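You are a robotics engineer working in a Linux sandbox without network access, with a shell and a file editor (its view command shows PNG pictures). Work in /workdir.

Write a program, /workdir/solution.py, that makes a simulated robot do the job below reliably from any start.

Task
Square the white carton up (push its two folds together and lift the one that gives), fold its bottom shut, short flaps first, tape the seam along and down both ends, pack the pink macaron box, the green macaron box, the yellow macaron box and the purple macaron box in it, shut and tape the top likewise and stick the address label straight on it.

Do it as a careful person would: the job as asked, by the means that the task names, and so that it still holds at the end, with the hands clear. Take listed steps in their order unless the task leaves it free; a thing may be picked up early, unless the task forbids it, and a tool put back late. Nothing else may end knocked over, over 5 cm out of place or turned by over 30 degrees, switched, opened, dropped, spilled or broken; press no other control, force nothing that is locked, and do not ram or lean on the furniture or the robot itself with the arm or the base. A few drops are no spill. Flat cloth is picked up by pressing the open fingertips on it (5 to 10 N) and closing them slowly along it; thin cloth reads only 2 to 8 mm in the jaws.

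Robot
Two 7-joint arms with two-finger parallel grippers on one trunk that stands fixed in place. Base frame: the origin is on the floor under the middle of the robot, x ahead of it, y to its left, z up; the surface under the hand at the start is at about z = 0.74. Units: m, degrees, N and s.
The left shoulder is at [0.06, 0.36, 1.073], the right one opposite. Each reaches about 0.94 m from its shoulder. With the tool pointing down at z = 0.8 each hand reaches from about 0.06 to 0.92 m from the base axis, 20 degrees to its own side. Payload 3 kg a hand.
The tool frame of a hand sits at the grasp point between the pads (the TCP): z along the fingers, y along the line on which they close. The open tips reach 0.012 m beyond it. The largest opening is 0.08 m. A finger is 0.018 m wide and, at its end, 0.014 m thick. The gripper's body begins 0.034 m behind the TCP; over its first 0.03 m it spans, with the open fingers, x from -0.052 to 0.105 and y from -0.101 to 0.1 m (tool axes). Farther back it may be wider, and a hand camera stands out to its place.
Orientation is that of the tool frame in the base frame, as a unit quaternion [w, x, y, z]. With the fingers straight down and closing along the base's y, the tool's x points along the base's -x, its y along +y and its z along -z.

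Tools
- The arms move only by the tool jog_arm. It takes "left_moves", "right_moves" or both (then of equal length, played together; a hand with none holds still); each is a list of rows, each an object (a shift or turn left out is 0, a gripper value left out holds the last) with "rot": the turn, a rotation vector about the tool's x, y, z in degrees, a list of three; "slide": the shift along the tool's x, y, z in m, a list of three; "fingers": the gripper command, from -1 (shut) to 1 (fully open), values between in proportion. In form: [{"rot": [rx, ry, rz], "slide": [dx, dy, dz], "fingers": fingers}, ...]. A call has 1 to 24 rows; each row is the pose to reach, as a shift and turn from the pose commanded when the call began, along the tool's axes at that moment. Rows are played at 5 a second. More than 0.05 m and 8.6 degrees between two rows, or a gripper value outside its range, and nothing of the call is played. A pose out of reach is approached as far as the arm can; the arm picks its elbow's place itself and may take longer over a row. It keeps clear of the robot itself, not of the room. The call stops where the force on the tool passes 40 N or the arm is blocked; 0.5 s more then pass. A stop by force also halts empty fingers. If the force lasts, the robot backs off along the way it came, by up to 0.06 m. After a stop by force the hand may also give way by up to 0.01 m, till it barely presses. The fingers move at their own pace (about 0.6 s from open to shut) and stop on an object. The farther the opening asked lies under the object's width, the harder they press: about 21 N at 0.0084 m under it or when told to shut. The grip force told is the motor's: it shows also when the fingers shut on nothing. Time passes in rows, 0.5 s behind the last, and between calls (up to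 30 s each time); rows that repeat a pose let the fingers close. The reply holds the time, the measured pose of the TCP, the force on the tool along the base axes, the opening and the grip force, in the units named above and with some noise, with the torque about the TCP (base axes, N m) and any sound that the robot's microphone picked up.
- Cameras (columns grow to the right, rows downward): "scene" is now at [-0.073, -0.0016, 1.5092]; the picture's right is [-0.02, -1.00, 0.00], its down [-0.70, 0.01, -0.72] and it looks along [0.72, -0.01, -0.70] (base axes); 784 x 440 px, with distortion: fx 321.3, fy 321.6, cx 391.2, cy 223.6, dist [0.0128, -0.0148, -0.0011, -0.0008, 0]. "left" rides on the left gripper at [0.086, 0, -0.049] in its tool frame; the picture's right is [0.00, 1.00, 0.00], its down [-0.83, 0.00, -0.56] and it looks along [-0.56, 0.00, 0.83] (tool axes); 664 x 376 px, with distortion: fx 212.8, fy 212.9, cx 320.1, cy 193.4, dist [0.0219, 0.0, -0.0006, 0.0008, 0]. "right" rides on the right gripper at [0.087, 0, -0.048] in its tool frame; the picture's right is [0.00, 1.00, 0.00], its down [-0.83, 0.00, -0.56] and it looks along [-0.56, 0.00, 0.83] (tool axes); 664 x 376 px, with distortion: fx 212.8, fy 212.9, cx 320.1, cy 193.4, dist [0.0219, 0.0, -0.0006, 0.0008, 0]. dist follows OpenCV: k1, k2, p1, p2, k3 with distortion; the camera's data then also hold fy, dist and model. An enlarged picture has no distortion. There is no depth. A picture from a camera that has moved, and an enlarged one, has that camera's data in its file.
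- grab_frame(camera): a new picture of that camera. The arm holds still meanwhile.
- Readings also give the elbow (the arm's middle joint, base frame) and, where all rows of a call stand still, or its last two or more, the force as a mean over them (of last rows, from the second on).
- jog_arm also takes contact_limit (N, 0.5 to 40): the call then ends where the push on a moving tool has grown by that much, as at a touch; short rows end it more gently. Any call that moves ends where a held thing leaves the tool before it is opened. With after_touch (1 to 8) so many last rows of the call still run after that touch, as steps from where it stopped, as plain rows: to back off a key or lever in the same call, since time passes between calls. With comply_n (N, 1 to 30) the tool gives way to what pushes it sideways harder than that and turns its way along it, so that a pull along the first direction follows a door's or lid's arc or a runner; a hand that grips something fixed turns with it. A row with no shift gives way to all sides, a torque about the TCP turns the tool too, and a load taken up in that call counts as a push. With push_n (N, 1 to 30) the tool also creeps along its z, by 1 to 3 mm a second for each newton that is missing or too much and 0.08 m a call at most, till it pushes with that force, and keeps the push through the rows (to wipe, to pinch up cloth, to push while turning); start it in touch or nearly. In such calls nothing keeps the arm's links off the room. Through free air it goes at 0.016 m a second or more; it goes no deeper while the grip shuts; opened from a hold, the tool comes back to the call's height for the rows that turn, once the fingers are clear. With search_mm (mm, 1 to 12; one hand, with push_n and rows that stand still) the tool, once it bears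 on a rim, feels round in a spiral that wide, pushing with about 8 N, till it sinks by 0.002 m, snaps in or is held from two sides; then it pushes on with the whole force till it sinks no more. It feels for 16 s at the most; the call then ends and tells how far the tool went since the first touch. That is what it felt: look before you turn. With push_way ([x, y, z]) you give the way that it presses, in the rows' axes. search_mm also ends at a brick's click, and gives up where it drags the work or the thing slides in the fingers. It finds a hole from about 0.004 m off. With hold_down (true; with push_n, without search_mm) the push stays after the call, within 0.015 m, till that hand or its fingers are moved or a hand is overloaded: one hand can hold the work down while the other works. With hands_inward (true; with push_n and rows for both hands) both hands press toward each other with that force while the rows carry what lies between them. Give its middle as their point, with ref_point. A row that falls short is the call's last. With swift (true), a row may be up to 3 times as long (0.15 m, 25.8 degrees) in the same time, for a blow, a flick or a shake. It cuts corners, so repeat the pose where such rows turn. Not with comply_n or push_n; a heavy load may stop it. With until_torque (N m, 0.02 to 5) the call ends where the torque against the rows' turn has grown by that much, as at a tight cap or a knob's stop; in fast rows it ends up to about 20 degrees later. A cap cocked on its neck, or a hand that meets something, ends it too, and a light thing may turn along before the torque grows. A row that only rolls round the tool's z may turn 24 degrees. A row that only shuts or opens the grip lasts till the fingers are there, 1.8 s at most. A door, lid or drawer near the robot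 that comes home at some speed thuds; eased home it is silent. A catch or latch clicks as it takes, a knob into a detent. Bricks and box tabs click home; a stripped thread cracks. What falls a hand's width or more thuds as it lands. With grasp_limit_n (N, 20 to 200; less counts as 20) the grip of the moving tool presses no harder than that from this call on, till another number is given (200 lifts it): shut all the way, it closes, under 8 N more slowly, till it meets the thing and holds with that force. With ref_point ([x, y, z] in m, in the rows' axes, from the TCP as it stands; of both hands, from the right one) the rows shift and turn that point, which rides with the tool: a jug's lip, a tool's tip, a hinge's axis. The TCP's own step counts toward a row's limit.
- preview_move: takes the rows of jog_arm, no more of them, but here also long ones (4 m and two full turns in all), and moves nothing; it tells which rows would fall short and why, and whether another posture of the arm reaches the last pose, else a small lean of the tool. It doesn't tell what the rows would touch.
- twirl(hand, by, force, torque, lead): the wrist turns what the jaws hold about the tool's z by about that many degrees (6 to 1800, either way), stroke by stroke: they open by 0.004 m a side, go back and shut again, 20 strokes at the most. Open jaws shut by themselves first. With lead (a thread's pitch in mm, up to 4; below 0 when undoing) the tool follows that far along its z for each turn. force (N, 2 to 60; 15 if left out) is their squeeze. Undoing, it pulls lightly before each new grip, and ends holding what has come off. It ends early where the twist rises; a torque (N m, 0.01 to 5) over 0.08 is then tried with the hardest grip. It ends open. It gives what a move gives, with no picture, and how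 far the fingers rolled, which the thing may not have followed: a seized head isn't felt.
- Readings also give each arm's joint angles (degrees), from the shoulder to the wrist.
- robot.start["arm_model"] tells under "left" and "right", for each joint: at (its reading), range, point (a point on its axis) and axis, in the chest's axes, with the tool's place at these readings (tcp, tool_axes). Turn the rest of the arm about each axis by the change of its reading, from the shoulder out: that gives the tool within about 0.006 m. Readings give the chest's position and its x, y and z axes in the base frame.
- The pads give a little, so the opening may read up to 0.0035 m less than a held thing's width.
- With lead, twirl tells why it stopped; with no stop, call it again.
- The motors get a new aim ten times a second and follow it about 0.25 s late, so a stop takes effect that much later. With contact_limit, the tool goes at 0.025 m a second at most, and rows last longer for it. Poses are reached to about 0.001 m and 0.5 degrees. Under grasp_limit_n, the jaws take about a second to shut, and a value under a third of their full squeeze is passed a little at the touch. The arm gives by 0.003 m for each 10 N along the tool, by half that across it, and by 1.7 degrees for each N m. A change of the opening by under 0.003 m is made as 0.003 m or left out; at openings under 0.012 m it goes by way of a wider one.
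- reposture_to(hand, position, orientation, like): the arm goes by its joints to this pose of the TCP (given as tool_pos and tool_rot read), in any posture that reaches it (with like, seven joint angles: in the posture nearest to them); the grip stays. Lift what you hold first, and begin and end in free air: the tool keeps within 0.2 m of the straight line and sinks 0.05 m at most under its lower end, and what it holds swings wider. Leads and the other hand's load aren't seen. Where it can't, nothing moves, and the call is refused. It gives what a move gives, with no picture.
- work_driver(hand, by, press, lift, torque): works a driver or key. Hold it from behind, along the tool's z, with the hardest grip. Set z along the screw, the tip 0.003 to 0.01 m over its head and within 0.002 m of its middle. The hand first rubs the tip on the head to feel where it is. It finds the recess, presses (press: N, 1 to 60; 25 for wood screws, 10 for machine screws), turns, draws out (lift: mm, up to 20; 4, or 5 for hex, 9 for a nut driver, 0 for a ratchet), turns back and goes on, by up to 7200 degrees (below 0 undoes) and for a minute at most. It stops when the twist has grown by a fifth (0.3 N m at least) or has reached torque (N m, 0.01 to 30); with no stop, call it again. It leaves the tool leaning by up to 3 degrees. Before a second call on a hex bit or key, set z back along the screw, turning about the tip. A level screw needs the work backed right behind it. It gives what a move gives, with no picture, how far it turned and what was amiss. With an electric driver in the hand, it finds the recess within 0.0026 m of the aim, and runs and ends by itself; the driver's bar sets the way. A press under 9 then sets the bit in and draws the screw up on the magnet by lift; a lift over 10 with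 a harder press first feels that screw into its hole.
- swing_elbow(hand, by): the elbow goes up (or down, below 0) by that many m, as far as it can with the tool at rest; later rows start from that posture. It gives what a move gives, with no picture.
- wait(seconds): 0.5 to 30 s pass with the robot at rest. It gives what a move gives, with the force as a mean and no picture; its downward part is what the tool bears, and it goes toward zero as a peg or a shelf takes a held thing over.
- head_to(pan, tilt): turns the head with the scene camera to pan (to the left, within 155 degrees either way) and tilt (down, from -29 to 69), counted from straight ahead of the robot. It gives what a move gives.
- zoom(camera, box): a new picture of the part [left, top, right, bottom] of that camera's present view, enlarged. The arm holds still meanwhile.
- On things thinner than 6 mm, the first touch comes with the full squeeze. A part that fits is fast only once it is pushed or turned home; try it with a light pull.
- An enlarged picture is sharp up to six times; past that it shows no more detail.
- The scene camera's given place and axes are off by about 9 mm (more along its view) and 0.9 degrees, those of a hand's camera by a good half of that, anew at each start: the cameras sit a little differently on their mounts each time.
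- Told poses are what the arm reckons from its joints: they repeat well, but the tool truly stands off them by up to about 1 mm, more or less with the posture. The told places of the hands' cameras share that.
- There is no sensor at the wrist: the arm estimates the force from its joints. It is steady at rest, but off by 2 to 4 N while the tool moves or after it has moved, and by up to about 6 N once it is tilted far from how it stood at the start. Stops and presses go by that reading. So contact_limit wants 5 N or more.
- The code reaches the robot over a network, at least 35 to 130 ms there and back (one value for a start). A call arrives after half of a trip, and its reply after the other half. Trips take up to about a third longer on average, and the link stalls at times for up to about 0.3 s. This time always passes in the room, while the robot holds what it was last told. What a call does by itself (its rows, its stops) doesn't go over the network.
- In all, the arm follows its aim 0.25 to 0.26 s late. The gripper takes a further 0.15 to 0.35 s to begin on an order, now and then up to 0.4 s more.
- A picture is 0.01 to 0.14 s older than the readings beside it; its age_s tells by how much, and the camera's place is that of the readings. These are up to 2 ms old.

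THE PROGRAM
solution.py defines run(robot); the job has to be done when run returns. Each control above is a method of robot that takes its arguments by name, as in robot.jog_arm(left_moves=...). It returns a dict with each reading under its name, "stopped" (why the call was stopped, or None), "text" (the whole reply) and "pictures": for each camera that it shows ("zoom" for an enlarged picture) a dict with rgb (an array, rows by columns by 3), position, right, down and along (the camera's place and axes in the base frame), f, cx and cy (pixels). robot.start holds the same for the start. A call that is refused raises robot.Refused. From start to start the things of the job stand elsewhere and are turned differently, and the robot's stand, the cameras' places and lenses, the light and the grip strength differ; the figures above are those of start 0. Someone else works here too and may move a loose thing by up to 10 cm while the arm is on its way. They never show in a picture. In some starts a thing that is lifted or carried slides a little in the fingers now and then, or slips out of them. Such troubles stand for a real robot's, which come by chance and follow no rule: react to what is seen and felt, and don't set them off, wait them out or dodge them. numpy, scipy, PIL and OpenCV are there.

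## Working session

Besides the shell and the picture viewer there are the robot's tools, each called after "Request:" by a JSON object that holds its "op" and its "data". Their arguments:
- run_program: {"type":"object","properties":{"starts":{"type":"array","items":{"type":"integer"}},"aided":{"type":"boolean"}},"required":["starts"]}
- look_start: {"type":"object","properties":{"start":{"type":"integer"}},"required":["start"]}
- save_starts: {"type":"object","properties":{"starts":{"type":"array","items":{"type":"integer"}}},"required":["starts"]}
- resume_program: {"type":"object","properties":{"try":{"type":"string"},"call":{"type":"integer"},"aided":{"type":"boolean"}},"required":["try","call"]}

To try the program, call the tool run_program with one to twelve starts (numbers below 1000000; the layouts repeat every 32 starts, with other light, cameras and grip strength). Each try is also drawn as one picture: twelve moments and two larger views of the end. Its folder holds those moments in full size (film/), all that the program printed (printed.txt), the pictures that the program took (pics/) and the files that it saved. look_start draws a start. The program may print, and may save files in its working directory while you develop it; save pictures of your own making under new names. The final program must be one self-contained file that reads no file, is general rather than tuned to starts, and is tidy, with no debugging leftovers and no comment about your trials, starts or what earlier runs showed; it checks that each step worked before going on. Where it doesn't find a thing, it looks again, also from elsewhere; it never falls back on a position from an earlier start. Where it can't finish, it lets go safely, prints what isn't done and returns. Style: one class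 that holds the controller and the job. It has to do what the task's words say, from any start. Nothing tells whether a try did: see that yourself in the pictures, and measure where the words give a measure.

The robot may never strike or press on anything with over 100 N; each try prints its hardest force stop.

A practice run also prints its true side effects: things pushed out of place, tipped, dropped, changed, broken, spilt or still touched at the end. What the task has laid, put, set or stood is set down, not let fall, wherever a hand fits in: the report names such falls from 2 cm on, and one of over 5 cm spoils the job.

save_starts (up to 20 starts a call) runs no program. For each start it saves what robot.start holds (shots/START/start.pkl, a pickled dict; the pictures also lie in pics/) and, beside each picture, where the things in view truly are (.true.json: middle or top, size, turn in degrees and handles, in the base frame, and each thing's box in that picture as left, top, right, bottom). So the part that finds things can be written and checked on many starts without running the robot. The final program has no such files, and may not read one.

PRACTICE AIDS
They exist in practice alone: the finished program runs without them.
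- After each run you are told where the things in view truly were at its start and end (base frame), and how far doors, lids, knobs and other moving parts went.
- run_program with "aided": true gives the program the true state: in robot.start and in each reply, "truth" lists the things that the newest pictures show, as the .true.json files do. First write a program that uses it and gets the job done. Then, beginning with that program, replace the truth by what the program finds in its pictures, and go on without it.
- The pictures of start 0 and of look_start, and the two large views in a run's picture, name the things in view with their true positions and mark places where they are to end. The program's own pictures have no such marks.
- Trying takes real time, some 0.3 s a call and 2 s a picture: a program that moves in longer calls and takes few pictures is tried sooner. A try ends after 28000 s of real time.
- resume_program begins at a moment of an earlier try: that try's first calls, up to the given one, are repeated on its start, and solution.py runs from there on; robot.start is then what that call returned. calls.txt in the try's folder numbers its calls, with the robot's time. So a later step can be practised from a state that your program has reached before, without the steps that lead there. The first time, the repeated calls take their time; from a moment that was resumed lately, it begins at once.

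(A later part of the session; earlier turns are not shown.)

```bash
cd /workdir/dev && cat head.py geo.py
```

```text
"""Squares a flat carton up, tapes its bottom, packs four macaron boxes, tapes its top and labels it."""
import re
from itertools import product

import cv2
import numpy as np
from scipy.optimize import least_squares
from scipy.spatial.transform import Rotation

LEFT, RIGHT = HANDS = 'left', 'right'
SIDE = {LEFT: 1, RIGHT: -1}
CAMERAS = 'scene', LEFT, RIGHT
X, Y, Z = np.eye(3)

TABLE = 0.74
TIP, FINGER = 0.012, 0.009  # a fingertip's reach beyond the TCP, and half of its width
HAND_CORNERS = np.array([(x, side * y, z) for side in (-1, 1) for x, y, depths in (
    (-0.02, 0.101, (-0.034, -0.107)), (0.02, 0.101, (-0.034, -0.107)),
    (0.108, 0.013, (-0.047, -0.08)), (-0.052, 0.017, (-0.044, -0.081))) for z in depths])
PARK_JOINTS = [16, -14, -9, 125, 8, 67, -86]
TAPING_JOINTS = [-2, 16, 3, 114, 110, 88, 59]  # from here the right arm's joints have range for the whole seam

# The carton: panels from crease to crease, and where the flaps hinge when it stands.
LENGTH, WIDTH, HEIGHT, CARD, FLAP, SLOT = 0.23, 0.16, 0.111, 0.0035, 0.0818, 0.002
END_HINGE, SIDE_HINGE = (LENGTH + CARD) / 2, (WIDTH + CARD) / 2
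FLAT_HALF = np.array([HEIGHT / 2 + FLAP, (LENGTH + WIDTH) / 2])
STANDING_HALF = np.array([END_HINGE, SIDE_HINGE])
RIM_BOTTOM_UP, RIM_UPRIGHT = TABLE + 0.1915, TABLE + 0.1128

BOX = np.array([0.138, 0.047, 0.045])
BOXES = 'pink', 'green', 'yellow', 'purple'
REACHING_GRIP = 0.007, (0, -7, 7, -15, 15, -22, 22, -28, 28)  # the depth, and the rolls to choose from, for a far box

# The tape gun's own axes: to its nose, to its blade's side, and along the axle of its roll.
HANDLE, HANDLE_MIDDLE = np.array([0.13, 0.0203, 0.028]), np.array([-0.088, -0.0165, 0.0])
GUN_ROLLER, ROLLER_RADIUS = np.array([0.1415, -0.0505, 0.0]), 0.0127
GUN_LEVEL = TABLE + 0.029
GUN_TOE = np.array([0.154, -0.063, TABLE - GUN_LEVEL])  # the corner of its nose that is the last to leave the table
GUN_TAIL = np.array([-0.133, HANDLE_MIDDLE[1], 0.0])  # near the end of its handle
GUN_ROLL = np.array([0.036, 0.0075, 0.0])
GUN_PLAN = (GUN_ROLL, (0.05, 0.055)), ((-0.08, -0.0165, 0), (0.075, 0.012)), ((0.11, -0.03, 0), (0.045, 0.033))
TAIL = 0.05  # how far the tape runs down an end wall: just short of half-way

LABEL_LENGTH, LABEL_WIDTH, LABEL_LEVEL = 0.114, 0.076, TABLE + 0.075
STRIPE = 0.015, 0.066  # the red band that is printed across the label

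# The hand's camera shows a held thing's slide along the fingers, and its swing between the pads, to within so much.
SURE_WITHIN = np.array([0, 0, 0.004, 0, 2.4, 0])

# Hues as the log of red and of blue over green, in white light.
HUES = dict(white=(0, 0), wood=(0.19, -0.28), pink=(0.4, 0.1), green=(-0.12, -0.38), yellow=(0.14, -0.72),
            purple=(0.2, 0.36), red=(0.8, -0.08), tape=(0.42, -0.82))


def vec(*parts):
    return np.array(parts, float)


def unit(v):
    return v / np.linalg.norm(v)


def between(first, last, part):
    return first + (last - first) * part


def sin(degrees):
    return np.sin(np.radians(degrees))


def cos(degrees):
    return np.cos(np.radians(degrees))


def heading(degrees):
    return vec(cos(degrees), sin(degrees), 0)


def azimuth(v):
    return np.degrees(np.arctan2(v[1], v[0]))


def wrap(degrees, period=360):
    return (degrees + period / 2) % period - period / 2


def turn(axis, degrees):
    return Rotation.from_rotvec(unit(axis) * np.radians(degrees)).as_matrix()


def turn_between(first, second):
    """The rotation vector, in degrees and in the first frame's axes, that leads to the second frame."""
    return np.degrees(Rotation.from_matrix(first.T @ second).as_rotvec())


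def tool_axes(fingers, camera):
    """Tool axes with the fingers pointing one way and the hand's camera towards another."""
    z = unit(fingers)
    y = unit(np.cross(z, camera))
    return np.column_stack([np.cross(y, z), y, z])


def leaning(outward, degrees):
    """Tool axes that point down, with the wrist leaning outward and the camera on that side."""
    return tool_axes(-Z * cos(degrees) - outward * sin(degrees), outward)


def rectangle_gap(points, centre, yaw, half):
    """How far the nearest of the points lies outside a rectangle on the table; negative inside."""
    local = np.abs((points - centre) @ turn(Z, yaw))[:, :2] - half
    return (np.linalg.norm(np.maximum(local, 0), axis=1) + np.minimum(local.max(axis=1), 0)).min()


def outline(centre, yaw, half):
    """Points all round a rectangle on the table."""
    steps = np.linspace(-1, 1, 15)
    ring = [(u, v, 0) for s in steps for u, v in ((s, -1), (s, 1), (-1, s), (1, s))]
    return centre + (np.array(ring) * [*half, 0]) @ turn(Z, yaw).T


# A solid is a list of blocks (centre, axes, half sizes). A state begins with x, y and yaw.

def set_down(state, blocks):
    """The solid made of blocks (centre, yaw, size) that are given in a thing's own level frame."""
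    frame = turn(Z, state[2])
    return [(vec(*state[:2], TABLE) + frame @ centre, turn(Z, state[2] + yaw), vec(*size) / 2)
            for centre, yaw, size in blocks]


def flat_solid(state):
    """The upper face of the flat carton: a short and a long panel, each with its two flaps."""
    blocks = []
    for middle, length, height in ((LENGTH / 2, WIDTH, HEIGHT - 2 * CARD), (-WIDTH / 2, LENGTH, HEIGHT)):
        blocks.append(((0, middle, 0.0126), 0, (height, length + CARD, 0)))
        blocks += [((side * (height + FLAP) / 2, middle, 0.0126), 0, (FLAP, length - 2 * SLOT, 0)) for side in (-1, 1)]
    solid = set_down(state, blocks)
    slope, crease = turn(heading(state[2]), -2), solid[0][0] - solid[0][1][:, 1] * WIDTH / 2
    return [(crease + slope @ (centre - crease), slope @ axes, half) for centre, axes, half in solid[:3]] + solid[3:]


def carton_solid(state, rim):
    """The standing carton. Its state goes on with its skew and the angles of its two short and two long flaps."""
    along, across, solid = heading(state[2]), heading(state[2] + 90 + state[3]), []
    walls = [(across, along * side * END_HINGE, WIDTH, rim - CARD) for side in (-1, 1)]
    walls += [(along, across * side * SIDE_HINGE, LENGTH, rim) for side in (-1, 1)]
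    for (run, offset, length, level), angle in zip(walls, state[4:]):
        foot, outward = vec(*state[:2], 0) + offset, unit(offset - run * (offset @ run))
        to_edge = Z * cos(angle) - outward * sin(angle)
        solid.append((foot + Z * (TABLE + level) / 2, np.column_stack([run, outward, Z]),
                      vec(length + CARD, CARD, level - TABLE) / 2))
        solid.append((foot + Z * level + to_edge * FLAP / 2, np.column_stack([run, np.cross(to_edge, run), to_edge]),
                      vec(length - 2 * SLOT, CARD, FLAP) / 2))
    return solid


def box_solid(state):
    """A box. If it lies on something, its state goes on with its height over the table, its pitch and its roll."""
    lift, pitch, roll = state[3:] if len(state) > 3 else (0, 0, 0)
    return [(vec(*state[:2], TABLE + BOX[2] / 2 + lift), turn(Z, state[2]) @ turn(Y, pitch) @ turn(X, roll), BOX / 2)]


def gun_solid(state):
    """The red parts of the tape gun: its handle, and the hub of its roll."""
    hub = [((0.034, 0.0105, 0.054), yaw, (0.0724, 0.0194, 0)) for yaw in range(0, 180, 30)]
    return set_down(state, [(HANDLE_MIDDLE + Z * (GUN_LEVEL - TABLE), 0, HANDLE), *hub])


def overturned_gun_solid(state):
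    """What shows red of a gun that lies with its side plate up: the handle, and a sliver of the hub."""
    (centre, axes, half), sliver = set_down(state, [((-0.094, -HANDLE_MIDDLE[1], 0.0215), 0, (0.114, *HANDLE[1:])),
                                                    ((0.036, -0.0325, 0.05), 0, (0.052, 0.016, 0))])
    return [(centre, axes @ turn(Y, -3), half), sliver]


def label_solid(state):
    return set_down(state, [((0, 0, LABEL_LEVEL - TABLE), 0, (LABEL_LENGTH + 0.0025, LABEL_WIDTH + 0.0015, 0))])


# For each loose thing: its solid, its colour, the yaws it may have, and how wide a gap its print leaves in the colour.
LOOKS = {'flat': (flat_solid, 'white', range(-40, 41, 8), 0), 'gun': (gun_solid, 'red', range(-60, 61, 8), 0),
         'label': (label_solid, 'paper', range(-50, 51, 10), 0.02),
         **{name: (box_solid, name, range(-90, 90, 10), 0.06) for name in BOXES}}


def grid(x_reach, y_reach, step):
    xs, ys = (np.arange(-reach, reach + 1e-6, step) for reach in (x_reach, y_reach))
    return np.array([(x, y, 0) for x in xs for y in ys])


def surest(finds):
    """Of several finds (state, share), the one that the pictures bear out best."""
    return max(finds, key=lambda find: find[1])


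def displaced(pose, change):
    """A pose (position, axes) after a shift and a turn, in degrees, about the origin."""
    rotation = Rotation.from_rotvec(np.radians(change[3:])).as_matrix()
    return rotation @ pose[0] + change[:3], rotation @ pose[1]


def first_hits(solid, eye, points):
    """How far beyond each point the ray from the eye first meets the solid."""
    centres, axes, halves = map(np.array, zip(*solid))
    ranges = np.linalg.norm(points - eye, axis=1)
    rays = np.einsum('pi,bij->pbj', (points - eye) / ranges[:, None], axes) + 1e-12
    middle, margin = np.einsum('bi,bij->bj', centres - eye, axes) / rays, (halves + 1e-5) / np.abs(rays)
    entering, leaving = (middle - margin).max(axis=2), (middle + margin).min(axis=2)
    return np.where(entering < leaving, entering, np.inf).min(axis=1) - ranges


def on_blocks(solid, owners, spots):
    centres, axes, halves = (np.array(column)[owners] for column in zip(*solid))
    return centres + np.einsum('pij,pj->pi', axes, spots * halves)


def contour(solid, eye, spacing):
    """Samples of the solid's outline as seen from the eye: their block, spot on it, direction and outward direction."""
    samples = []
    for owner, (_, axes, half) in enumerate(solid):
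        for axis in range(3):
            count = int(2 * half[axis] / spacing + 0.4)
            corners = [(u, v) for u in (1, -1)[:1 + (half[axis - 2] > 0)] for v in (1, -1)[:1 + (half[axis - 1] > 0)]]
            samples += [(owner, np.roll([(2 * index + 1) / count - 1, *corner], axis), axes[:, axis])
                        for index in range(count) for corner in corners]
    owners, spots, runs = map(np.array, zip(*samples))
    points = on_blocks(solid, owners, spots)
    outward = np.cross(runs, points - eye)
    outward /= np.linalg.norm(outward, axis=1, keepdims=True) + 1e-12
    outward *= np.sign(np.sum(outward * (points - on_blocks(solid, owners, 0 * spots)), axis=1, keepdims=True))
    inner, outer, farther = (first_hits(solid, eye, points + outward * step) for step in (-0.0003, 0.0003, 0.005))
    seen = (np.abs(inner) < 0.004) & (outer > 0.03) & (farther > 0.03)
    return owners[seen], spots[seen], runs[seen], outward[seen]


def hue_and_brightness(rgb):
    smooth = cv2.GaussianBlur(rgb.astype(np.float32), (0, 0), 0.6) + 6
    return np.log(smooth[..., ::2] / smooth[..., 1:2]), smooth.mean(axis=2)


def colour_cast(rgb):
    """The hue that white has in a picture that shows much of both white and wood."""
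    step, hues = 0.01, hue_and_brightness(rgb)[0].reshape(-1, 2)
    edges = np.arange(-0.8, 0.8, step)
    whites = cv2.GaussianBlur(np.histogram2d(*hues.T, bins=[edges, edges])[0], (0, 0), 2)
    woods = np.roll(whites, [round(-part / step) for part in HUES['wood']], (0, 1))
    return edges[list(np.unravel_index((whites * woods).argmax(), whites.shape))] + step / 2


def tones(rgb, cast):
    """Each pixel's hue and brightness, freed of the camera's cast and balanced on the wood in view."""
    hue, brightness = hue_and_brightness(rgb)
    hue -= np.float32(cast)
    wood = np.linalg.norm(hue - HUES['wood'], axis=2) < 0.12
    if wood.mean() < 0.03:
        return np.dstack([hue, brightness / np.median(brightness)])
    balanced = hue - np.median(hue[wood], axis=0) + np.float32(HUES['wood'])
    return np.dstack([balanced, brightness / np.median(brightness[wood])])


def likeness(tone, colour):
    """How surely pixels are of one colour rather than of the others, from 0 to 1. Paper is a bright white."""
    if colour == 'paper':
        return likeness(tone, 'white') * np.clip((tone[..., 2] - 0.8) / 0.4, 0, 1)
    closeness = {name: np.exp(-np.linalg.norm(tone[..., :2] - np.float32(hue), axis=-1) / 0.04)
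                 for name, hue in HUES.items()}
    return closeness[colour] / sum(closeness.values())


def sample(image, pixels):
    """The image's values at an array of pixels; NaN outside."""
    flat = pixels.reshape(-1, 2).astype(np.float32)
    rows = np.resize(flat, (len(flat) // 1024 + 1, 1024, 2))
    values = cv2.remap(image, rows, None, cv2.INTER_LINEAR, borderValue=(np.nan,) * 3)
    return values.reshape(-1, *image.shape[2:])[:len(flat)].reshape(pixels.shape[:-1] + image.shape[2:])
```

```bash
cd /workdir/dev && cat ctl.py see.py x9.py
```

```text
class Packer:
    """The controller of both arms and the packing job."""

    def __init__(self, robot):
        self.robot = robot
        self.readings = robot.start
        self.aim = {hand: self.measured(hand) for hand in HANDS}
        self.sounds = []
        self.things = {}  # name: (centre, yaw) as last seen
        self.table_edge, self.table_back, self.table_side = None, None, -1.0  # x, x and y; a wall stands at the side
        self.centre, self.yaw, self.rim = None, None, RIM_BOTTOM_UP  # the standing carton
        self.unpacked = list(BOXES)
        self.fallen = {}  # for things that slipped out of the fingers: (height, tilt) of how they lie
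        self.snags = []  # where the fingers were stopped on their way down to a box
        self.carton_views = []
        self.held = None  # the gun or a box, while a hand holds it
        self.gun_home = None  # (centre, axes) from where the gun was taken
        self.lane = 0.0  # how far to the left of the seam the tape gun is steered
        self.mounts, self.corrections = {}, {}  # for each camera: what is said of it, and how it truly sits from there

    # ------------------------------------------------------------------ controller

    def call(self, control, **arguments):
        reply = getattr(self.robot, control)(**arguments)
        if 'left_tool_pos' in reply:
            self.readings = reply
        self.sounds += re.findall(r'heard:(.*)', reply['text'])
        return reply

    def heard(self, sound):
        return any(sound in line for line in self.sounds)

    def measured(self, hand):
        w, x, y, z = self.readings[hand + '_tool_rot']
        return vec(*self.readings[hand + '_tool_pos']), Rotation.from_quat([x, y, z, w]).as_matrix()

    def opening(self, hand):
        return self.readings[hand + '_opening']

    def force(self, hand):
        return vec(*self.readings[hand + '_contact_force'])

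    @staticmethod
    def require(condition, trouble):
        if not condition:
            raise RuntimeError(trouble)

    def interpolate(self, ways, speed, spin, gently):
        """Rows of (position, axes, opening) that take the hands through their waypoints in step."""
        rows = {hand: [] for hand in ways}
        last = {hand: self.aim[hand] for hand in ways}
        for index in range(max(map(len, ways.values()))):
            legs, count = {}, 1
            for hand, way in ways.items():
                position, axes, opening = (*way[min(index, len(way) - 1)], None)[:3]
                shift, twist = position - last[hand][0], turn_between(last[hand][1], axes)
                legs[hand] = (*last[hand], shift, np.radians(twist), opening)
                last[hand] = position, axes
                seconds = max(np.linalg.norm(shift) / speed, np.linalg.norm(twist) / spin)
                count = max(count, int(np.ceil(5 * seconds * (np.pi / 2 if gently else 1) - 1e-6)))
            parts = np.arange(1, count + 1) / count
            if gently:
                parts = (1 - np.cos(np.pi * parts)) / 2
            for hand, (position, axes, shift, twist, opening) in legs.items():
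                rows[hand] += [(position + shift * part, axes @ Rotation.from_rotvec(twist * part).as_matrix(), opening)
                               for part in parts]
        return rows

    def jog_row(self, hand, position, axes, opening):
        origin, base = self.aim[hand]
        row = {'slide': (base.T @ (position - origin)).tolist(), 'rot': turn_between(base, axes).tolist()}
        if opening is not None:
            row['fingers'] = float(np.clip(opening / 0.04 - 1, -1, 1))
        return row

    def note_arrival(self, hand, position, axes):
        """Keeps the aim true where the arm stayed behind by more than it gives; tells whether it came near enough."""
        reached = self.measured(hand)
        lag = np.linalg.norm(reached[0] - position)
        self.aim[hand] = reached if lag > 0.006 + 0.0005 * np.linalg.norm(self.force(hand)) else (position, axes)
        return lag < 0.03 and np.linalg.norm(turn_between(reached[1], axes)) < 8

    def rows_played(self, reply, part):
        """A row that an arm cannot quite reach may end a call early."""
        def distance(count):
            return sum(np.linalg.norm(self.measured(hand)[0] - way[count - 1][0]) for hand, way in part.items())

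        short_rows = map(int, re.findall(r'row (\d+):[^)]*?short by', reply['text']))
        return min([max(map(len, part.values())), *short_rows], key=distance)

    def move(self, left=(), right=(), speed=0.22, spin=41, hold=0.0, gently=False, may_stop=False, **options):
        """Moves through waypoints (position, axes[, opening]); tells whether the last one was reached.

        After an unlooked-for stop by force the hands feel their way on: a jolt does not come again, an obstacle does.
        """
        ways = {hand: way for hand, way in zip(HANDS, (left, right)) if len(way)}
        rows = {hand: way + way[-1:] * round(5 * hold)
                for hand, way in self.interpolate(ways, speed, spin, gently).items()}
        while any(rows.values()):
            part, before = {hand: way[:24] for hand, way in rows.items()}, dict(self.aim)
            moves = {hand + '_moves': [self.jog_row(hand, *row) for row in way] for hand, way in part.items()}
            reply = self.call('jog_arm', **moves, **options)
            trouble, played = reply['stopped'], self.rows_played(reply, part)
            for hand, way in part.items():
                if not self.note_arrival(hand, *way[played - 1][:2]):
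                    trouble = trouble or f'the {hand} hand fell short of its goal'
            if trouble:
                self.aim = {hand: self.measured(hand) for hand in HANDS}
                if 'left the tool' in trouble:
                    self.held = None
                if may_stop or 'contact_limit' in options or 'passed its limit' not in trouble:
                    self.require(may_stop, trouble)
                    return False
                options['contact_limit'], played = 25, int(re.search(r'row (\d+)', trouble)[1]) - 1
                rows = {hand: rows.get(hand, [before[hand]] * 24) for hand in HANDS}
            rows = self.interpolate({hand: way[played:] for hand, way in rows.items()}, speed, spin, False)
        return True

    def move_one(self, hand, *way, **options):
        return self.move(**{hand: way}, **options)

    def move_both(self, pairs, **options):
        return self.move([pair[0] for pair in pairs], [pair[1] for pair in pairs], **options)

    def shifted(self, hand, shift, opening=None):
        position, axes = self.aim[hand]
        return position + shift, axes, opening

    def set_fingers(self, hand, opening, **options):
        return self.move_one(hand, self.shifted(hand, 0, opening), **options)

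    @staticmethod
    def park_pose(hand):
        return vec(0.54, 0.28 * SIDE[hand], TABLE + 0.39), leaning(Y * SIDE[hand], 10), 0.08

    def park(self, *hands):
        """Takes hands up and aside, where they hide nothing, look at the table's middle and sit well."""
        hands = hands or HANDS
        ways = {}
        for hand in hands:
            position, axes = self.aim[hand]
            ways[hand] = [self.hovering(hand, self.shifted(hand, 0), max(0, self.rim + 0.13 - position[2]))]
            if np.linalg.norm(turn_between(axes, self.park_pose(hand)[1])) < 115:
                ways[hand].append(self.park_pose(hand))
        self.move(**ways, may_stop=True)
        for hand in hands:
            cramped = np.abs(vec(*self.readings[hand + '_joint angles']) - PARK_JOINTS).max() > 12
            if cramped or np.linalg.norm(self.aim[hand][0] - self.park_pose(hand)[0]) > 0.005:
                self.take_posture(hand, self.park_pose(hand), PARK_JOINTS)

    def take_posture(self, hand, pose, joints):
        x, y, z, w = Rotation.from_matrix(pose[1]).as_quat().tolist()
        self.call('reposture_to', hand=hand, position=pose[0].tolist(), orientation=[w, x, y, z], like=joints)
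        self.aim[hand] = self.measured(hand)

    # ------------------------------------------------------------------ cameras

    def note_camera(self, camera):
        """Notes a camera's lens and cast, and how it is said to sit: on its hand's tool frame, or in the base frame."""
        view = self.call('grab_frame', camera=camera)['pictures'][camera]
        (origin, base), axes = self.carrier(camera), np.column_stack([view['right'], view['down'], view['along']])
        self.mounts[camera] = dict(place=base.T @ (view['position'] - origin), axes=base.T @ axes, f=view['f'],
                                   middle=vec(view['cx'], view['cy']), size=vec(*view['rgb'].shape[1::-1]),
                                   cast=colour_cast(view['rgb']))

    def carrier(self, camera):
        return self.measured(camera) if camera in HANDS else (np.zeros(3), np.eye(3))

    def picture(self, camera, points=None):
        """An undistorted picture, enlarged on the given points."""
        mount, (origin, base) = self.mounts[camera], self.carrier(camera)
        low, high = np.zeros(2), mount['size']
        if points is not None:
            local = ((points - origin) @ base - mount['place']) @ mount['axes']
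            pixels = mount['f'] * local[:, :2] / np.maximum(local[:, 2:], 0.01) + mount['middle']
            low = np.clip(pixels.min(axis=0), 0, mount['size'] - 60)
            high = np.clip(pixels.max(axis=0), low + 60, mount['size'])
        view = self.call('zoom', camera=camera, box=[int(edge) for edge in (*low, *high)])['pictures']['zoom']
        return dict(view, camera=camera, tones=tones(view['rgb'], mount['cast']))

    def eye(self, view):
        """Where the camera truly was, and its axes."""
        shift, twist = self.corrections[view['camera']].reshape(2, 3)
        axes = np.column_stack([view['right'], view['down'], view['along']])
        return view['position'] + axes @ shift, axes @ Rotation.from_rotvec(np.radians(twist)).as_matrix()

    def project(self, view, points):
        position, axes = self.eye(view)
        local = (points - position) @ axes
        return view['f'] * local[..., :2] / np.maximum(local[..., 2:], 0.005) + (view['cx'], view['cy'])

    def colour_at(self, view, colour, points):
        return np.nan_to_num(likeness(sample(view['tones'], self.project(view, points)), colour))

    def search(self, model, colour, state, views, shifts, yaws, step, fill=0.0):
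        """The state, among shifts and yaws, whose outline best parts a colour from its surroundings."""
        maps = []
        for view in views:
            pixel = np.linalg.norm(model(state)[0][0] - view['position']) / view['f']
            size = 2 * int(min(fill / pixel, 120) / 2) + 1
            filled = cv2.morphologyEx(likeness(view['tones'], colour), cv2.MORPH_CLOSE, np.ones((size, size), np.uint8))
            maps.append(cv2.GaussianBlur(filled, (0, 0), 0.3 * step / pixel))
        best = -np.inf, state
        for yaw in yaws:
            turned = vec(*state[:2], yaw, *state[3:])
            solid, contrasts = model(turned), []
            for view, colour_map in zip(views, maps):
                owners, spots, _, outward = contour(solid, self.eye(view)[0], 0.015)
                points = on_blocks(solid, owners, spots) + shifts[:, None]
                inside, outside = (sample(colour_map, self.project(view, points + outward * side * 0.7 * step))
                                   for side in (-1, 1))
                contrasts.append(np.nan_to_num(inside - outside))
            scores = np.hstack(contrasts).mean(axis=1)
            if scores.max() > best[0]:
                turned[:2] += shifts[scores.argmax(), :2]
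                best = scores.max(), turned
        return best[1]

    def match_edges(self, solid, colour, view, reach):
        """For each outline sample in view, the strongest edge within reach that has the colour on its inner side."""
        position = self.eye(view)[0]
        owners, spots, runs, outward = contour(solid, position, 0.006)
        points = on_blocks(solid, owners, spots)
        pixels = self.project(view, points)
        tangents = self.project(view, points + runs * 0.001) - pixels
        tangents /= np.linalg.norm(tangents, axis=1, keepdims=True)
        normals = tangents[:, ::-1] * (1, -1)
        scale = np.sum((self.project(view, points + outward * 0.001) - pixels) * normals, axis=1) / 0.001
        normals, scale = normals * np.sign(scale)[:, None], np.abs(scale)
        shown = np.isfinite(sample(view['tones'], pixels)[:, 0])
        if not shown.any():
            return None
        owners, spots, pixels, tangents, normals, scale = (
            part[shown] for part in (owners, spots, pixels, tangents, normals, scale))
        width = np.maximum(reach * scale, 2)[:, None]
        steps = np.arange(-int(width.max()) - 4, int(width.max()) + 4.1, 0.5)
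        lines = pixels[:, None] + normals[:, None] * steps[:, None]
        profiles = np.mean([sample(view['tones'], lines + tangents[:, None] * aside)
                            for aside in (-3, -1.5, 0, 1.5, 3)], axis=0)
        alike, inner, outer = likeness(profiles, colour), profiles[:, 3:-7], profiles[:, 7:-3]
        jump = outer - inner
        change = np.hypot(np.linalg.norm(jump[..., :2], axis=2), jump[..., 2] / (outer + inner)[..., 2])
        strength, steps = np.nan_to_num(change * alike[:, :-10] * (1 - 0.5 * alike[:, 10:])), steps[5:-5]
        peaks = np.zeros_like(strength)
        peaks[:, 1:-1] = strength[:, 1:-1] * (change[:, 1:-1] >= np.maximum(change[:, :-2], change[:, 2:]))
        best = (np.minimum(peaks, 0.3) * np.exp(-(steps / width) ** 2) * (np.abs(steps) <= width)).argmax(axis=1)
        weights = np.clip(peaks[np.arange(len(best)), best] / 0.1 - 0.15, 0, 1) * (best > 0)
        return dict(view=view, owners=owners, spots=spots, normals=normals / scale[:, None], weights=weights,
                    found=pixels + normals * steps[best, None])

    def misfits(self, solid, match):
        """How far, in metres, the outline lies from the edges that were matched to it."""
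        pixels = self.project(match['view'], on_blocks(solid, match['owners'], match['spots']))
        return np.sum((pixels - match['found']) * match['normals'], axis=1)

    def fit(self, model, colour, guess, spread, views, reaches, head_start=0.0):
        """Refines a state on the pictures' edges; also tells what share of the outline they bear out."""
        state, share = guess + head_start, 0.0
        for reach in reaches:
            matches = [match for view in views if (match := self.match_edges(model(state), colour, view, reach))]
            if not matches:
                return state, 0.0

            def residuals(deviations):
                solid = model(guess + deviations * spread)
                misfit = np.concatenate([self.misfits(solid, match) for match in matches]) / (0.25 * reach)
                return np.concatenate([weights * np.sign(misfit) * np.sqrt(np.log1p(misfit ** 2)), deviations])

            weights = np.concatenate([match['weights'] for match in matches])
            solved = least_squares(residuals, (state - guess) / spread, method='lm', ftol=1e-4, xtol=1e-4)
            state = guess + spread * solved.x
            solid = model(state)
            close = np.abs(np.concatenate([self.misfits(solid, match) for match in matches])) < 0.0015
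            share = np.mean(weights * close)
        return state, share

# repeated injected gun drops, no tape laid
PHASES = [('lift_gun', 2, .5, 1), ('use_gun', 1, .2, 1), ('use_gun', 1, .2, 1), ('use_gun', 2, .1, 1), ('lay_strip', 1, .3, 1), ('use_gun', 3, .3, 1),
          ('put_down', 1, .1, 1), ('put_down', 1, .3, 1), ('put_down', 2, .1, .7)]
class Exp(Logged):
    def lay_strip(s):
        end = END_HINGE + CARD / 2
        s.move_one(RIGHT, s.roller_at(end + .027, .01, 45), s.roller_at(end + .023, -TAIL, 45), speed=.08, spin=30)
        s.move_one(RIGHT, s.roller_at(end + .027, .01, 45), s.roller_at(end + .027, .06, 10), s.roller_at(0.03, .06, -5), speed=.1)
    def use_gun(s, particular):
        s.cycle = getattr(s, 'cycle', 0) + 1; rng = np.random.default_rng(start_no() * 10 + s.cycle)
        f, n, a, b = PHASES[rng.integers(len(PHASES))]; s.drop = [f, n, rng.uniform(a, b)]
        super().use_gun(False)
    def move(s, *a, **k):
        f = inspect.stack(0)[2].function; d = getattr(s, 'drop', None)
        if d and s.held and f == d[0]:
            d[1] -= 1
            if d[1] == 0:
                rows = s.interpolate({RIGHT: k['right']}, k.get('speed', .22), k.get('spin', 41), k.get('gently', False))[RIGHT]
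                rows = rows[:max(1, int(len(rows) * d[2]))]; log('INJECT', s.cycle, d[0], round(d[2], 2)); s.drop = None
                super().move(right=rows, speed=.3, spin=43, may_stop=True)
                s.call('jog_arm', right_moves=[{'fingers': 1}] * 4); s.held = None
                raise RuntimeError('injected')
        return super().move(*a, **k)
    def retrieve_gun(s):
        t0 = s.readings['time']; super().retrieve_gun(); log('RETRIEVED in %.0f s' % (s.readings['time'] - t0))
    def seam_is_taped(s): return s.cycle >= 4
    def find_carton(s, short, long): return super().find_carton(short, long) or (short, long) == (90, 90) and s.cycle >= 4
```

```bash
cd /workdir/runs/049_start266 && cat log.txt | cut -c1-220 | head -120; ls views | head -80
```

```text
=== stage 0 after call 0 t=0 wall=0
#1 t3 park:421<survey:700 L[540 280 1130] F[1 -1 1] o80 R[540 -280 1130] F[-1 1 1] o80 | in[595 180 823] y-90
#2 t5 take_posture:429<park:425 reposture_to R[540 -280 1130] F[0 0 1] o80 | in[595 180 823] y-90
#3 t6 survey:701<square_up:984 head_to L[540 280 1130] F[1 -3 2] o80 R[540 -280 1130] F[0 0 1] o80 | in[595 180 823] y-90
  sight flat ['scene'] True 0.96 moved [-3 97] err [ 2 -3] -1
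#11 t11 look_out:569<calibrate:665 L[702 297 1070] F[2 0 1] o80 R[702 -103 1069] F[-1 1 1] o80 | bw178 in[595 180 823] y-90
#14 t15 look_out:569<calibrate:665 L[517 247 1070] F[2 -2 1] o80 R[517 -54 1069] F[-1 1 0] o80 | bw178 in[595 180 823] y-90
#17 t18 look_out:569<calibrate:665 L[617 227 890] F[-1 0 1] o80 R[616 -34 889] F[0 1 0] o80 | bw178 in[595 180 823] y-90
#20 t22 park:421<calibrate:667 L[540 280 1130] F[3 -1 2] o80 R[540 -280 1130] F[0 2 1] o80 | in[595 180 823] y-90
  sight flat ['scene'] True 0.99 moved [0 0] err [0 0] -1
  casts [[0.05, -0.1], [0.06, -0.08], [0.09, -0.13]]
  calib True [[-8.4, 2.1, -6.3, 0.1, 0.3, 0.1], [3.6, -4.7, -6.8, -0.3, -0.7, -0.1], [-1.4, 2.5, -1.1, -0.2, 0.2, 0.5]]
#26 t31 look_out:569<scan_table:614 L[550 380 1120] F[2 -2 0] o80 R[549 -380 1121] F[0 2 1] o80 | in[595 180 823] y-90
#29 t34 park:421<scan_table:617 L[540 280 1130] F[2 -2 0] o80 R[540 -280 1130] F[0 1 2] o80 | in[595 180 823] y-90
#32 t53 look_out:569<scan_table:614 L[680 300 1120] F[1 0 0] o80 R[678 -300 1120] F[0 1 0] o80 | in[595 180 823] y-90
#35 t56 park:421<scan_table:617 L[540 280 1130] F[1 -2 0] o80 R[540 -280 1130] F[-1 2 2] o80 | in[595 180 823] y-90
  scan gun [ 0.664 -0.202] 2 err [ 0 -1] -0 | label [0.759 0.4  ] -0 err [4 0] -0 | pink [0.643 0.383] -64 err [3 1] -1 | green [0.571 0.517] -16 err [5 2] -1 | yellow [ 0.585 -0.399] 63 err [-6 -1] -0 | purple [ 0.85  -
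#36 t65 take_box:1579<carry_box:1598 R[841 -28 875] F[0 1 2] o80 | bw178 in[595 180 823] y-90
  sight purple ['right'] True 0.72 moved [0 0] err [-1 -1] -1
#38 t67 take_box:1583<carry_box:1598 R[842 -27 825] F[-1 1 1] o80 | bw178 in[595 180 823] y-90
#39 t68 take_box:1584<carry_box:1598 R[841 -26 823] F[-1 2 3] o80 STOP stopped in row 1 (right hand): the force on the tool changed by as much as was asked; the commanded pose now l | bw178 in[595 180 823] y-90
  LAG right [-1.  0. 46.] F3 resync
#40 t69 take_box:1592<carry_box:1598 R[841 -26 823] F[-1 1 3] o80 | bw178 in[595 180 823] y-90
#41 t73 park:421<take_box:1593 R[539 -280 1128] F[0 2 1] o80 | in[595 180 823] y-90
  sight purple ['scene'] True 0.89 moved [-31  60] err [ 0 -3] -0
#43 t77 draw_box:1636<make_handy:1675 R[756 -72 859] F[0 1 1] o12 | bw178 in[595 180 823] y-90
#44 t80 draw_box:1637<make_handy:1675 R[806 22 810] F[-1 0 2] o12 | bw178 in[595 180 823] y-90
#45 t81 draw_box:1638<make_handy:1675 R[806 21 800] F[1 2 6] o12 | bw178 in[595 180 823] y-90
#46 t84 draw_box:1639<make_handy:1675 R[757 -72 800] F[2 3 7] o12 | bw178 in[594 180 823] y-97
#47 t88 draw_box:1640<make_handy:1675 R[539 -281 1129] F[-1 2 1] o12 | in[594 180 823] y-97
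#48 t90 park:421<draw_box:1641 R[539 -281 1128] F[0 1 2] o80 | in[594 180 823] y-97
  sight purple ['scene'] True 0.71 moved [-46 -94] err [-2 -2] -0
#50 t95 draw_box:1636<make_handy:1675 R[721 -89 859] F[-1 0 3] o12 | bw178 in[594 180 823] y-97
#51 t97 draw_box:1637<make_handy:1675 R[777 -67 812] F[-1 0 1] o12 | bw178 in[594 180 823] y-97
#52 t98 draw_box:1638<make_handy:1675 R[778 -67 800] F[-1 0 7] o12 | bw178 in[594 180 823] y-97
#53 t100 draw_box:1639<make_handy:1675 R[723 -89 800] F[2 4 5] o12 | bw178 in[592 188 823] y-104
#54 t104 draw_box:1640<make_handy:1675 R[539 -281 1128] F[0 1 0] o12 | in[592 188 823] y-104
#55 t106 park:421<draw_box:1641 R[540 -280 1128] F[0 2 0] o79 | in[592 188 823] y-104
  sight purple ['scene'] True 0.67 moved [-36 -15] err [-2 -2] -1
#57 t111 draw_box:1636<make_handy:1675 R[717 -80 859] F[-1 0 2] o12 | bw178 in[592 188 823] y-104
#58 t113 draw_box:1637<make_handy:1675 R[741 -84 810] F[-1 1 1] o12 | bw178 in[592 188 823] y-104
#59 t114 draw_box:1638<make_handy:1675 R[742 -83 800] F[-2 0 10] o12 | bw178 in[592 188 823] y-104
#60 t116 draw_box:1639<make_handy:1675 R[719 -80 800] F[3 1 5] o12 | bw178 in[590 194 823] y-107
#61 t120 draw_box:1640<make_handy:1675 R[540 -280 1128] F[1 1 1] o12 | in[590 194 823] y-108
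#62 t122 park:421<draw_box:1641 R[539 -280 1129] F[-1 1 2] o80 | in[590 194 823] y-108
  sight purple ['scene'] False 0.59 moved [0 0] err [13 -5] 3
#66 t125 look_out:569<scan_table:614 L[550 380 1120] F[0 -4 1] o80 R[549 -381 1118] F[0 1 2] o80 | in[590 194 823] y-108
#69 t128 park:421<scan_table:617 L[540 280 1130] F[1 -1 -1] o80 R[540 -281 1128] F[0 0 1] o80 | in[590 194 823] y-108
#72 t133 look_out:569<scan_table:614 L[679 301 1121] F[3 -2 -1] o80 R[679 -300 1120] F[0 1 0] o80 | in[590 194 823] y-108
#75 t136 park:421<scan_table:617 L[541 280 1130] F[1 -4 0] o80 R[540 -281 1128] F[-1 2 2] o80 | in[590 194 823] y-108
  scan purple [ 0.723 -0.079] 72 err [-1 -1] -0 edge 0.4480000000000002 0.8480000000000002 -0.5379999999999997
#76 t144 draw_box:1636<make_handy:1675 R[702 -83 859] F[1 3 1] o12 | bw178 in[590 194 823] y-108
#77 t146 draw_box:1637<make_handy:1675 R[727 -79 811] F[0 1 2] o12 | bw178 in[590 194 823] y-108
#78 t147 draw_box:1638<make_handy:1675 R[728 -79 800] F[-2 0 8] o12 | bw178 in[590 194 823] y-108
#79 t148 draw_box:1639<make_handy:1675 R[704 -82 800] F[4 3 6] o12 | bw178 in[589 196 823] y-108
#80 t152 draw_box:1640<make_handy:1675 R[540 -281 1128] F[0 1 2] o12 | in[589 196 823] y-109
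#81 t154 park:421<draw_box:1641 R[539 -281 1128] F[0 1 2] o80 | in[589 196 823] y-109
  sight purple ['scene'] False 0.59 moved [0 0] err [ 5 -2] -0
#85 t158 look_out:569<scan_table:614 L[550 380 1121] F[-1 -3 1] o80 R[550 -381 1119] F[0 2 0] o80 | in[589 196 823] y-109
#88 t161 park:421<scan_table:617 L[540 280 1130] F[-1 -3 0] o80 R[540 -281 1128] F[0 0 1] o80 | in[589 196 823] y-109
#91 t167 look_out:569<scan_table:614 L[679 299 1121] F[-1 -1 -1] o80 R[678 -300 1120] F[-1 0 1] o80 | in[589 196 823] y-109
#94 t169 park:421<scan_table:617 L[542 280 1130] F[-2 -2 0] o80 R[540 -280 1128] F[-1 1 1] o80 | in[589 196 823] y-109
  scan purple [ 0.716 -0.078] 71 err [-2 -1] -1 edge 0.4480000000000002 0.8480000000000002 -0.5379999999999997
#95 t178 draw_box:1636<make_handy:1675 R[723 -88 858] F[0 1 2] o12 | bw178 in[589 196 823] y-109
#96 t179 draw_box:1637<make_handy:1675 R[713 -79 811] F[0 0 1] o12 | bw178 in[589 196 823] y-109
#97 t180 draw_box:1638<make_handy:1675 R[714 -78 800] F[-1 0 8] o12 | bw178 in[589 196 823] y-109
#98 t181 draw_box:1639<make_handy:1675 R[720 -88 800] F[0 4 4] o12 | bw178 in[589 196 823] y-109
#99 t186 draw_box:1640<make_handy:1675 R[540 -281 1129] F[0 0 1] o12 | in[589 196 823] y-109
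#100 t187 park:421<draw_box:1641 R[540 -281 1128] F[1 2 1] o80 | in[589 196 823] y-109
  sight purple ['scene'] False 0.56 moved [0 0] err [-7  5] 0
#104 t191 look_out:569<scan_table:614 L[551 380 1120] F[1 -4 1] o80 R[550 -381 1119] F[-1 2 2] o80 | in[589 196 823] y-109
#107 t194 park:421<scan_table:617 L[540 280 1129] F[0 -1 0] o80 R[539 -281 1128] F[0 0 1] o80 | in[589 196 823] y-109
#110 t200 look_out:569<scan_table:614 L[680 300 1120] F[1 -1 0] o80 R[679 -300 1120] F[1 1 0] o80 | in[589 196 823] y-109
#113 t203 park:421<scan_table:617 L[541 280 1131] F[0 -4 1] o80 R[540 -281 1128] F[0 1 1] o80 | in[589 196 823] y-109
  scan purple [ 0.721 -0.083] 70 err [-2  0] -1 edge 0.4480000000000002 0.8480000000000002 -0.5379999999999997
Traceback (most recent call last):
  File "solution.py", line 1920, in go
    try: f()
         ~^^
  File "solution.py", line 986, in square_up
    self.make_handy(name, self.packing_place())
    ~~~~~~~~~~~~~~~^^^^^^^^^^^^^^^^^^^^^^^^^^^^
  File "solution.py", line 1679, in make_handy
    self.require(False, f'the {name} box lies where it cannot be gripped')
    ~~~~~~~~~~~~^^^^^^^^^^^^^^^^^^^^^^^^^^^^^^^^^^^^^^^^^^^^^^^^^^^^^^^^^^
  File "solution.py", line 322, in require
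    raise RuntimeError(trouble)
RuntimeError: the purple box lies where it cannot be gripped

#114 t207 park:421<let_go:1814 L[540 280 1131] F[1 -4 0] o80 R[539 -281 1129] F[0 2 1] o80 | in[589 196 823] y-109
007_scene.pkl
008_scene.pkl
009_left.pkl
010_right.pkl
012_left.pkl
013_right.pkl
015_left.pkl
016_right.pkl
018_left.pkl
019_right.pkl
021_scene.pkl
022_scene.pkl
023_scene.pkl
024_scene.pkl
025_scene.pkl
027_left.pkl
028_right.pkl
030_scene.pkl
031_scene.pkl
033_left.pkl
034_right.pkl
037_right.pkl
042_scene.pkl
049_scene.pkl
056_scene.pkl
063_scene.pkl
064_scene.pkl
065_scene.pkl
067_left.pkl
068_right.pkl
070_scene.pkl
071_scene.pkl
073_left.pkl
074_right.pkl
082_scene.pkl
083_scene.pkl
084_scene.pkl
086_left.pkl
087_right.pkl
089_scene.pkl
090_scene.pkl
092_left.pkl
093_right.pkl
101_scene.pkl
102_scene.pkl
103_scene.pkl
105_left.pkl
106_right.pkl
108_scene.pkl
109_scene.pkl
111_left.pkl
112_right.pkl
```

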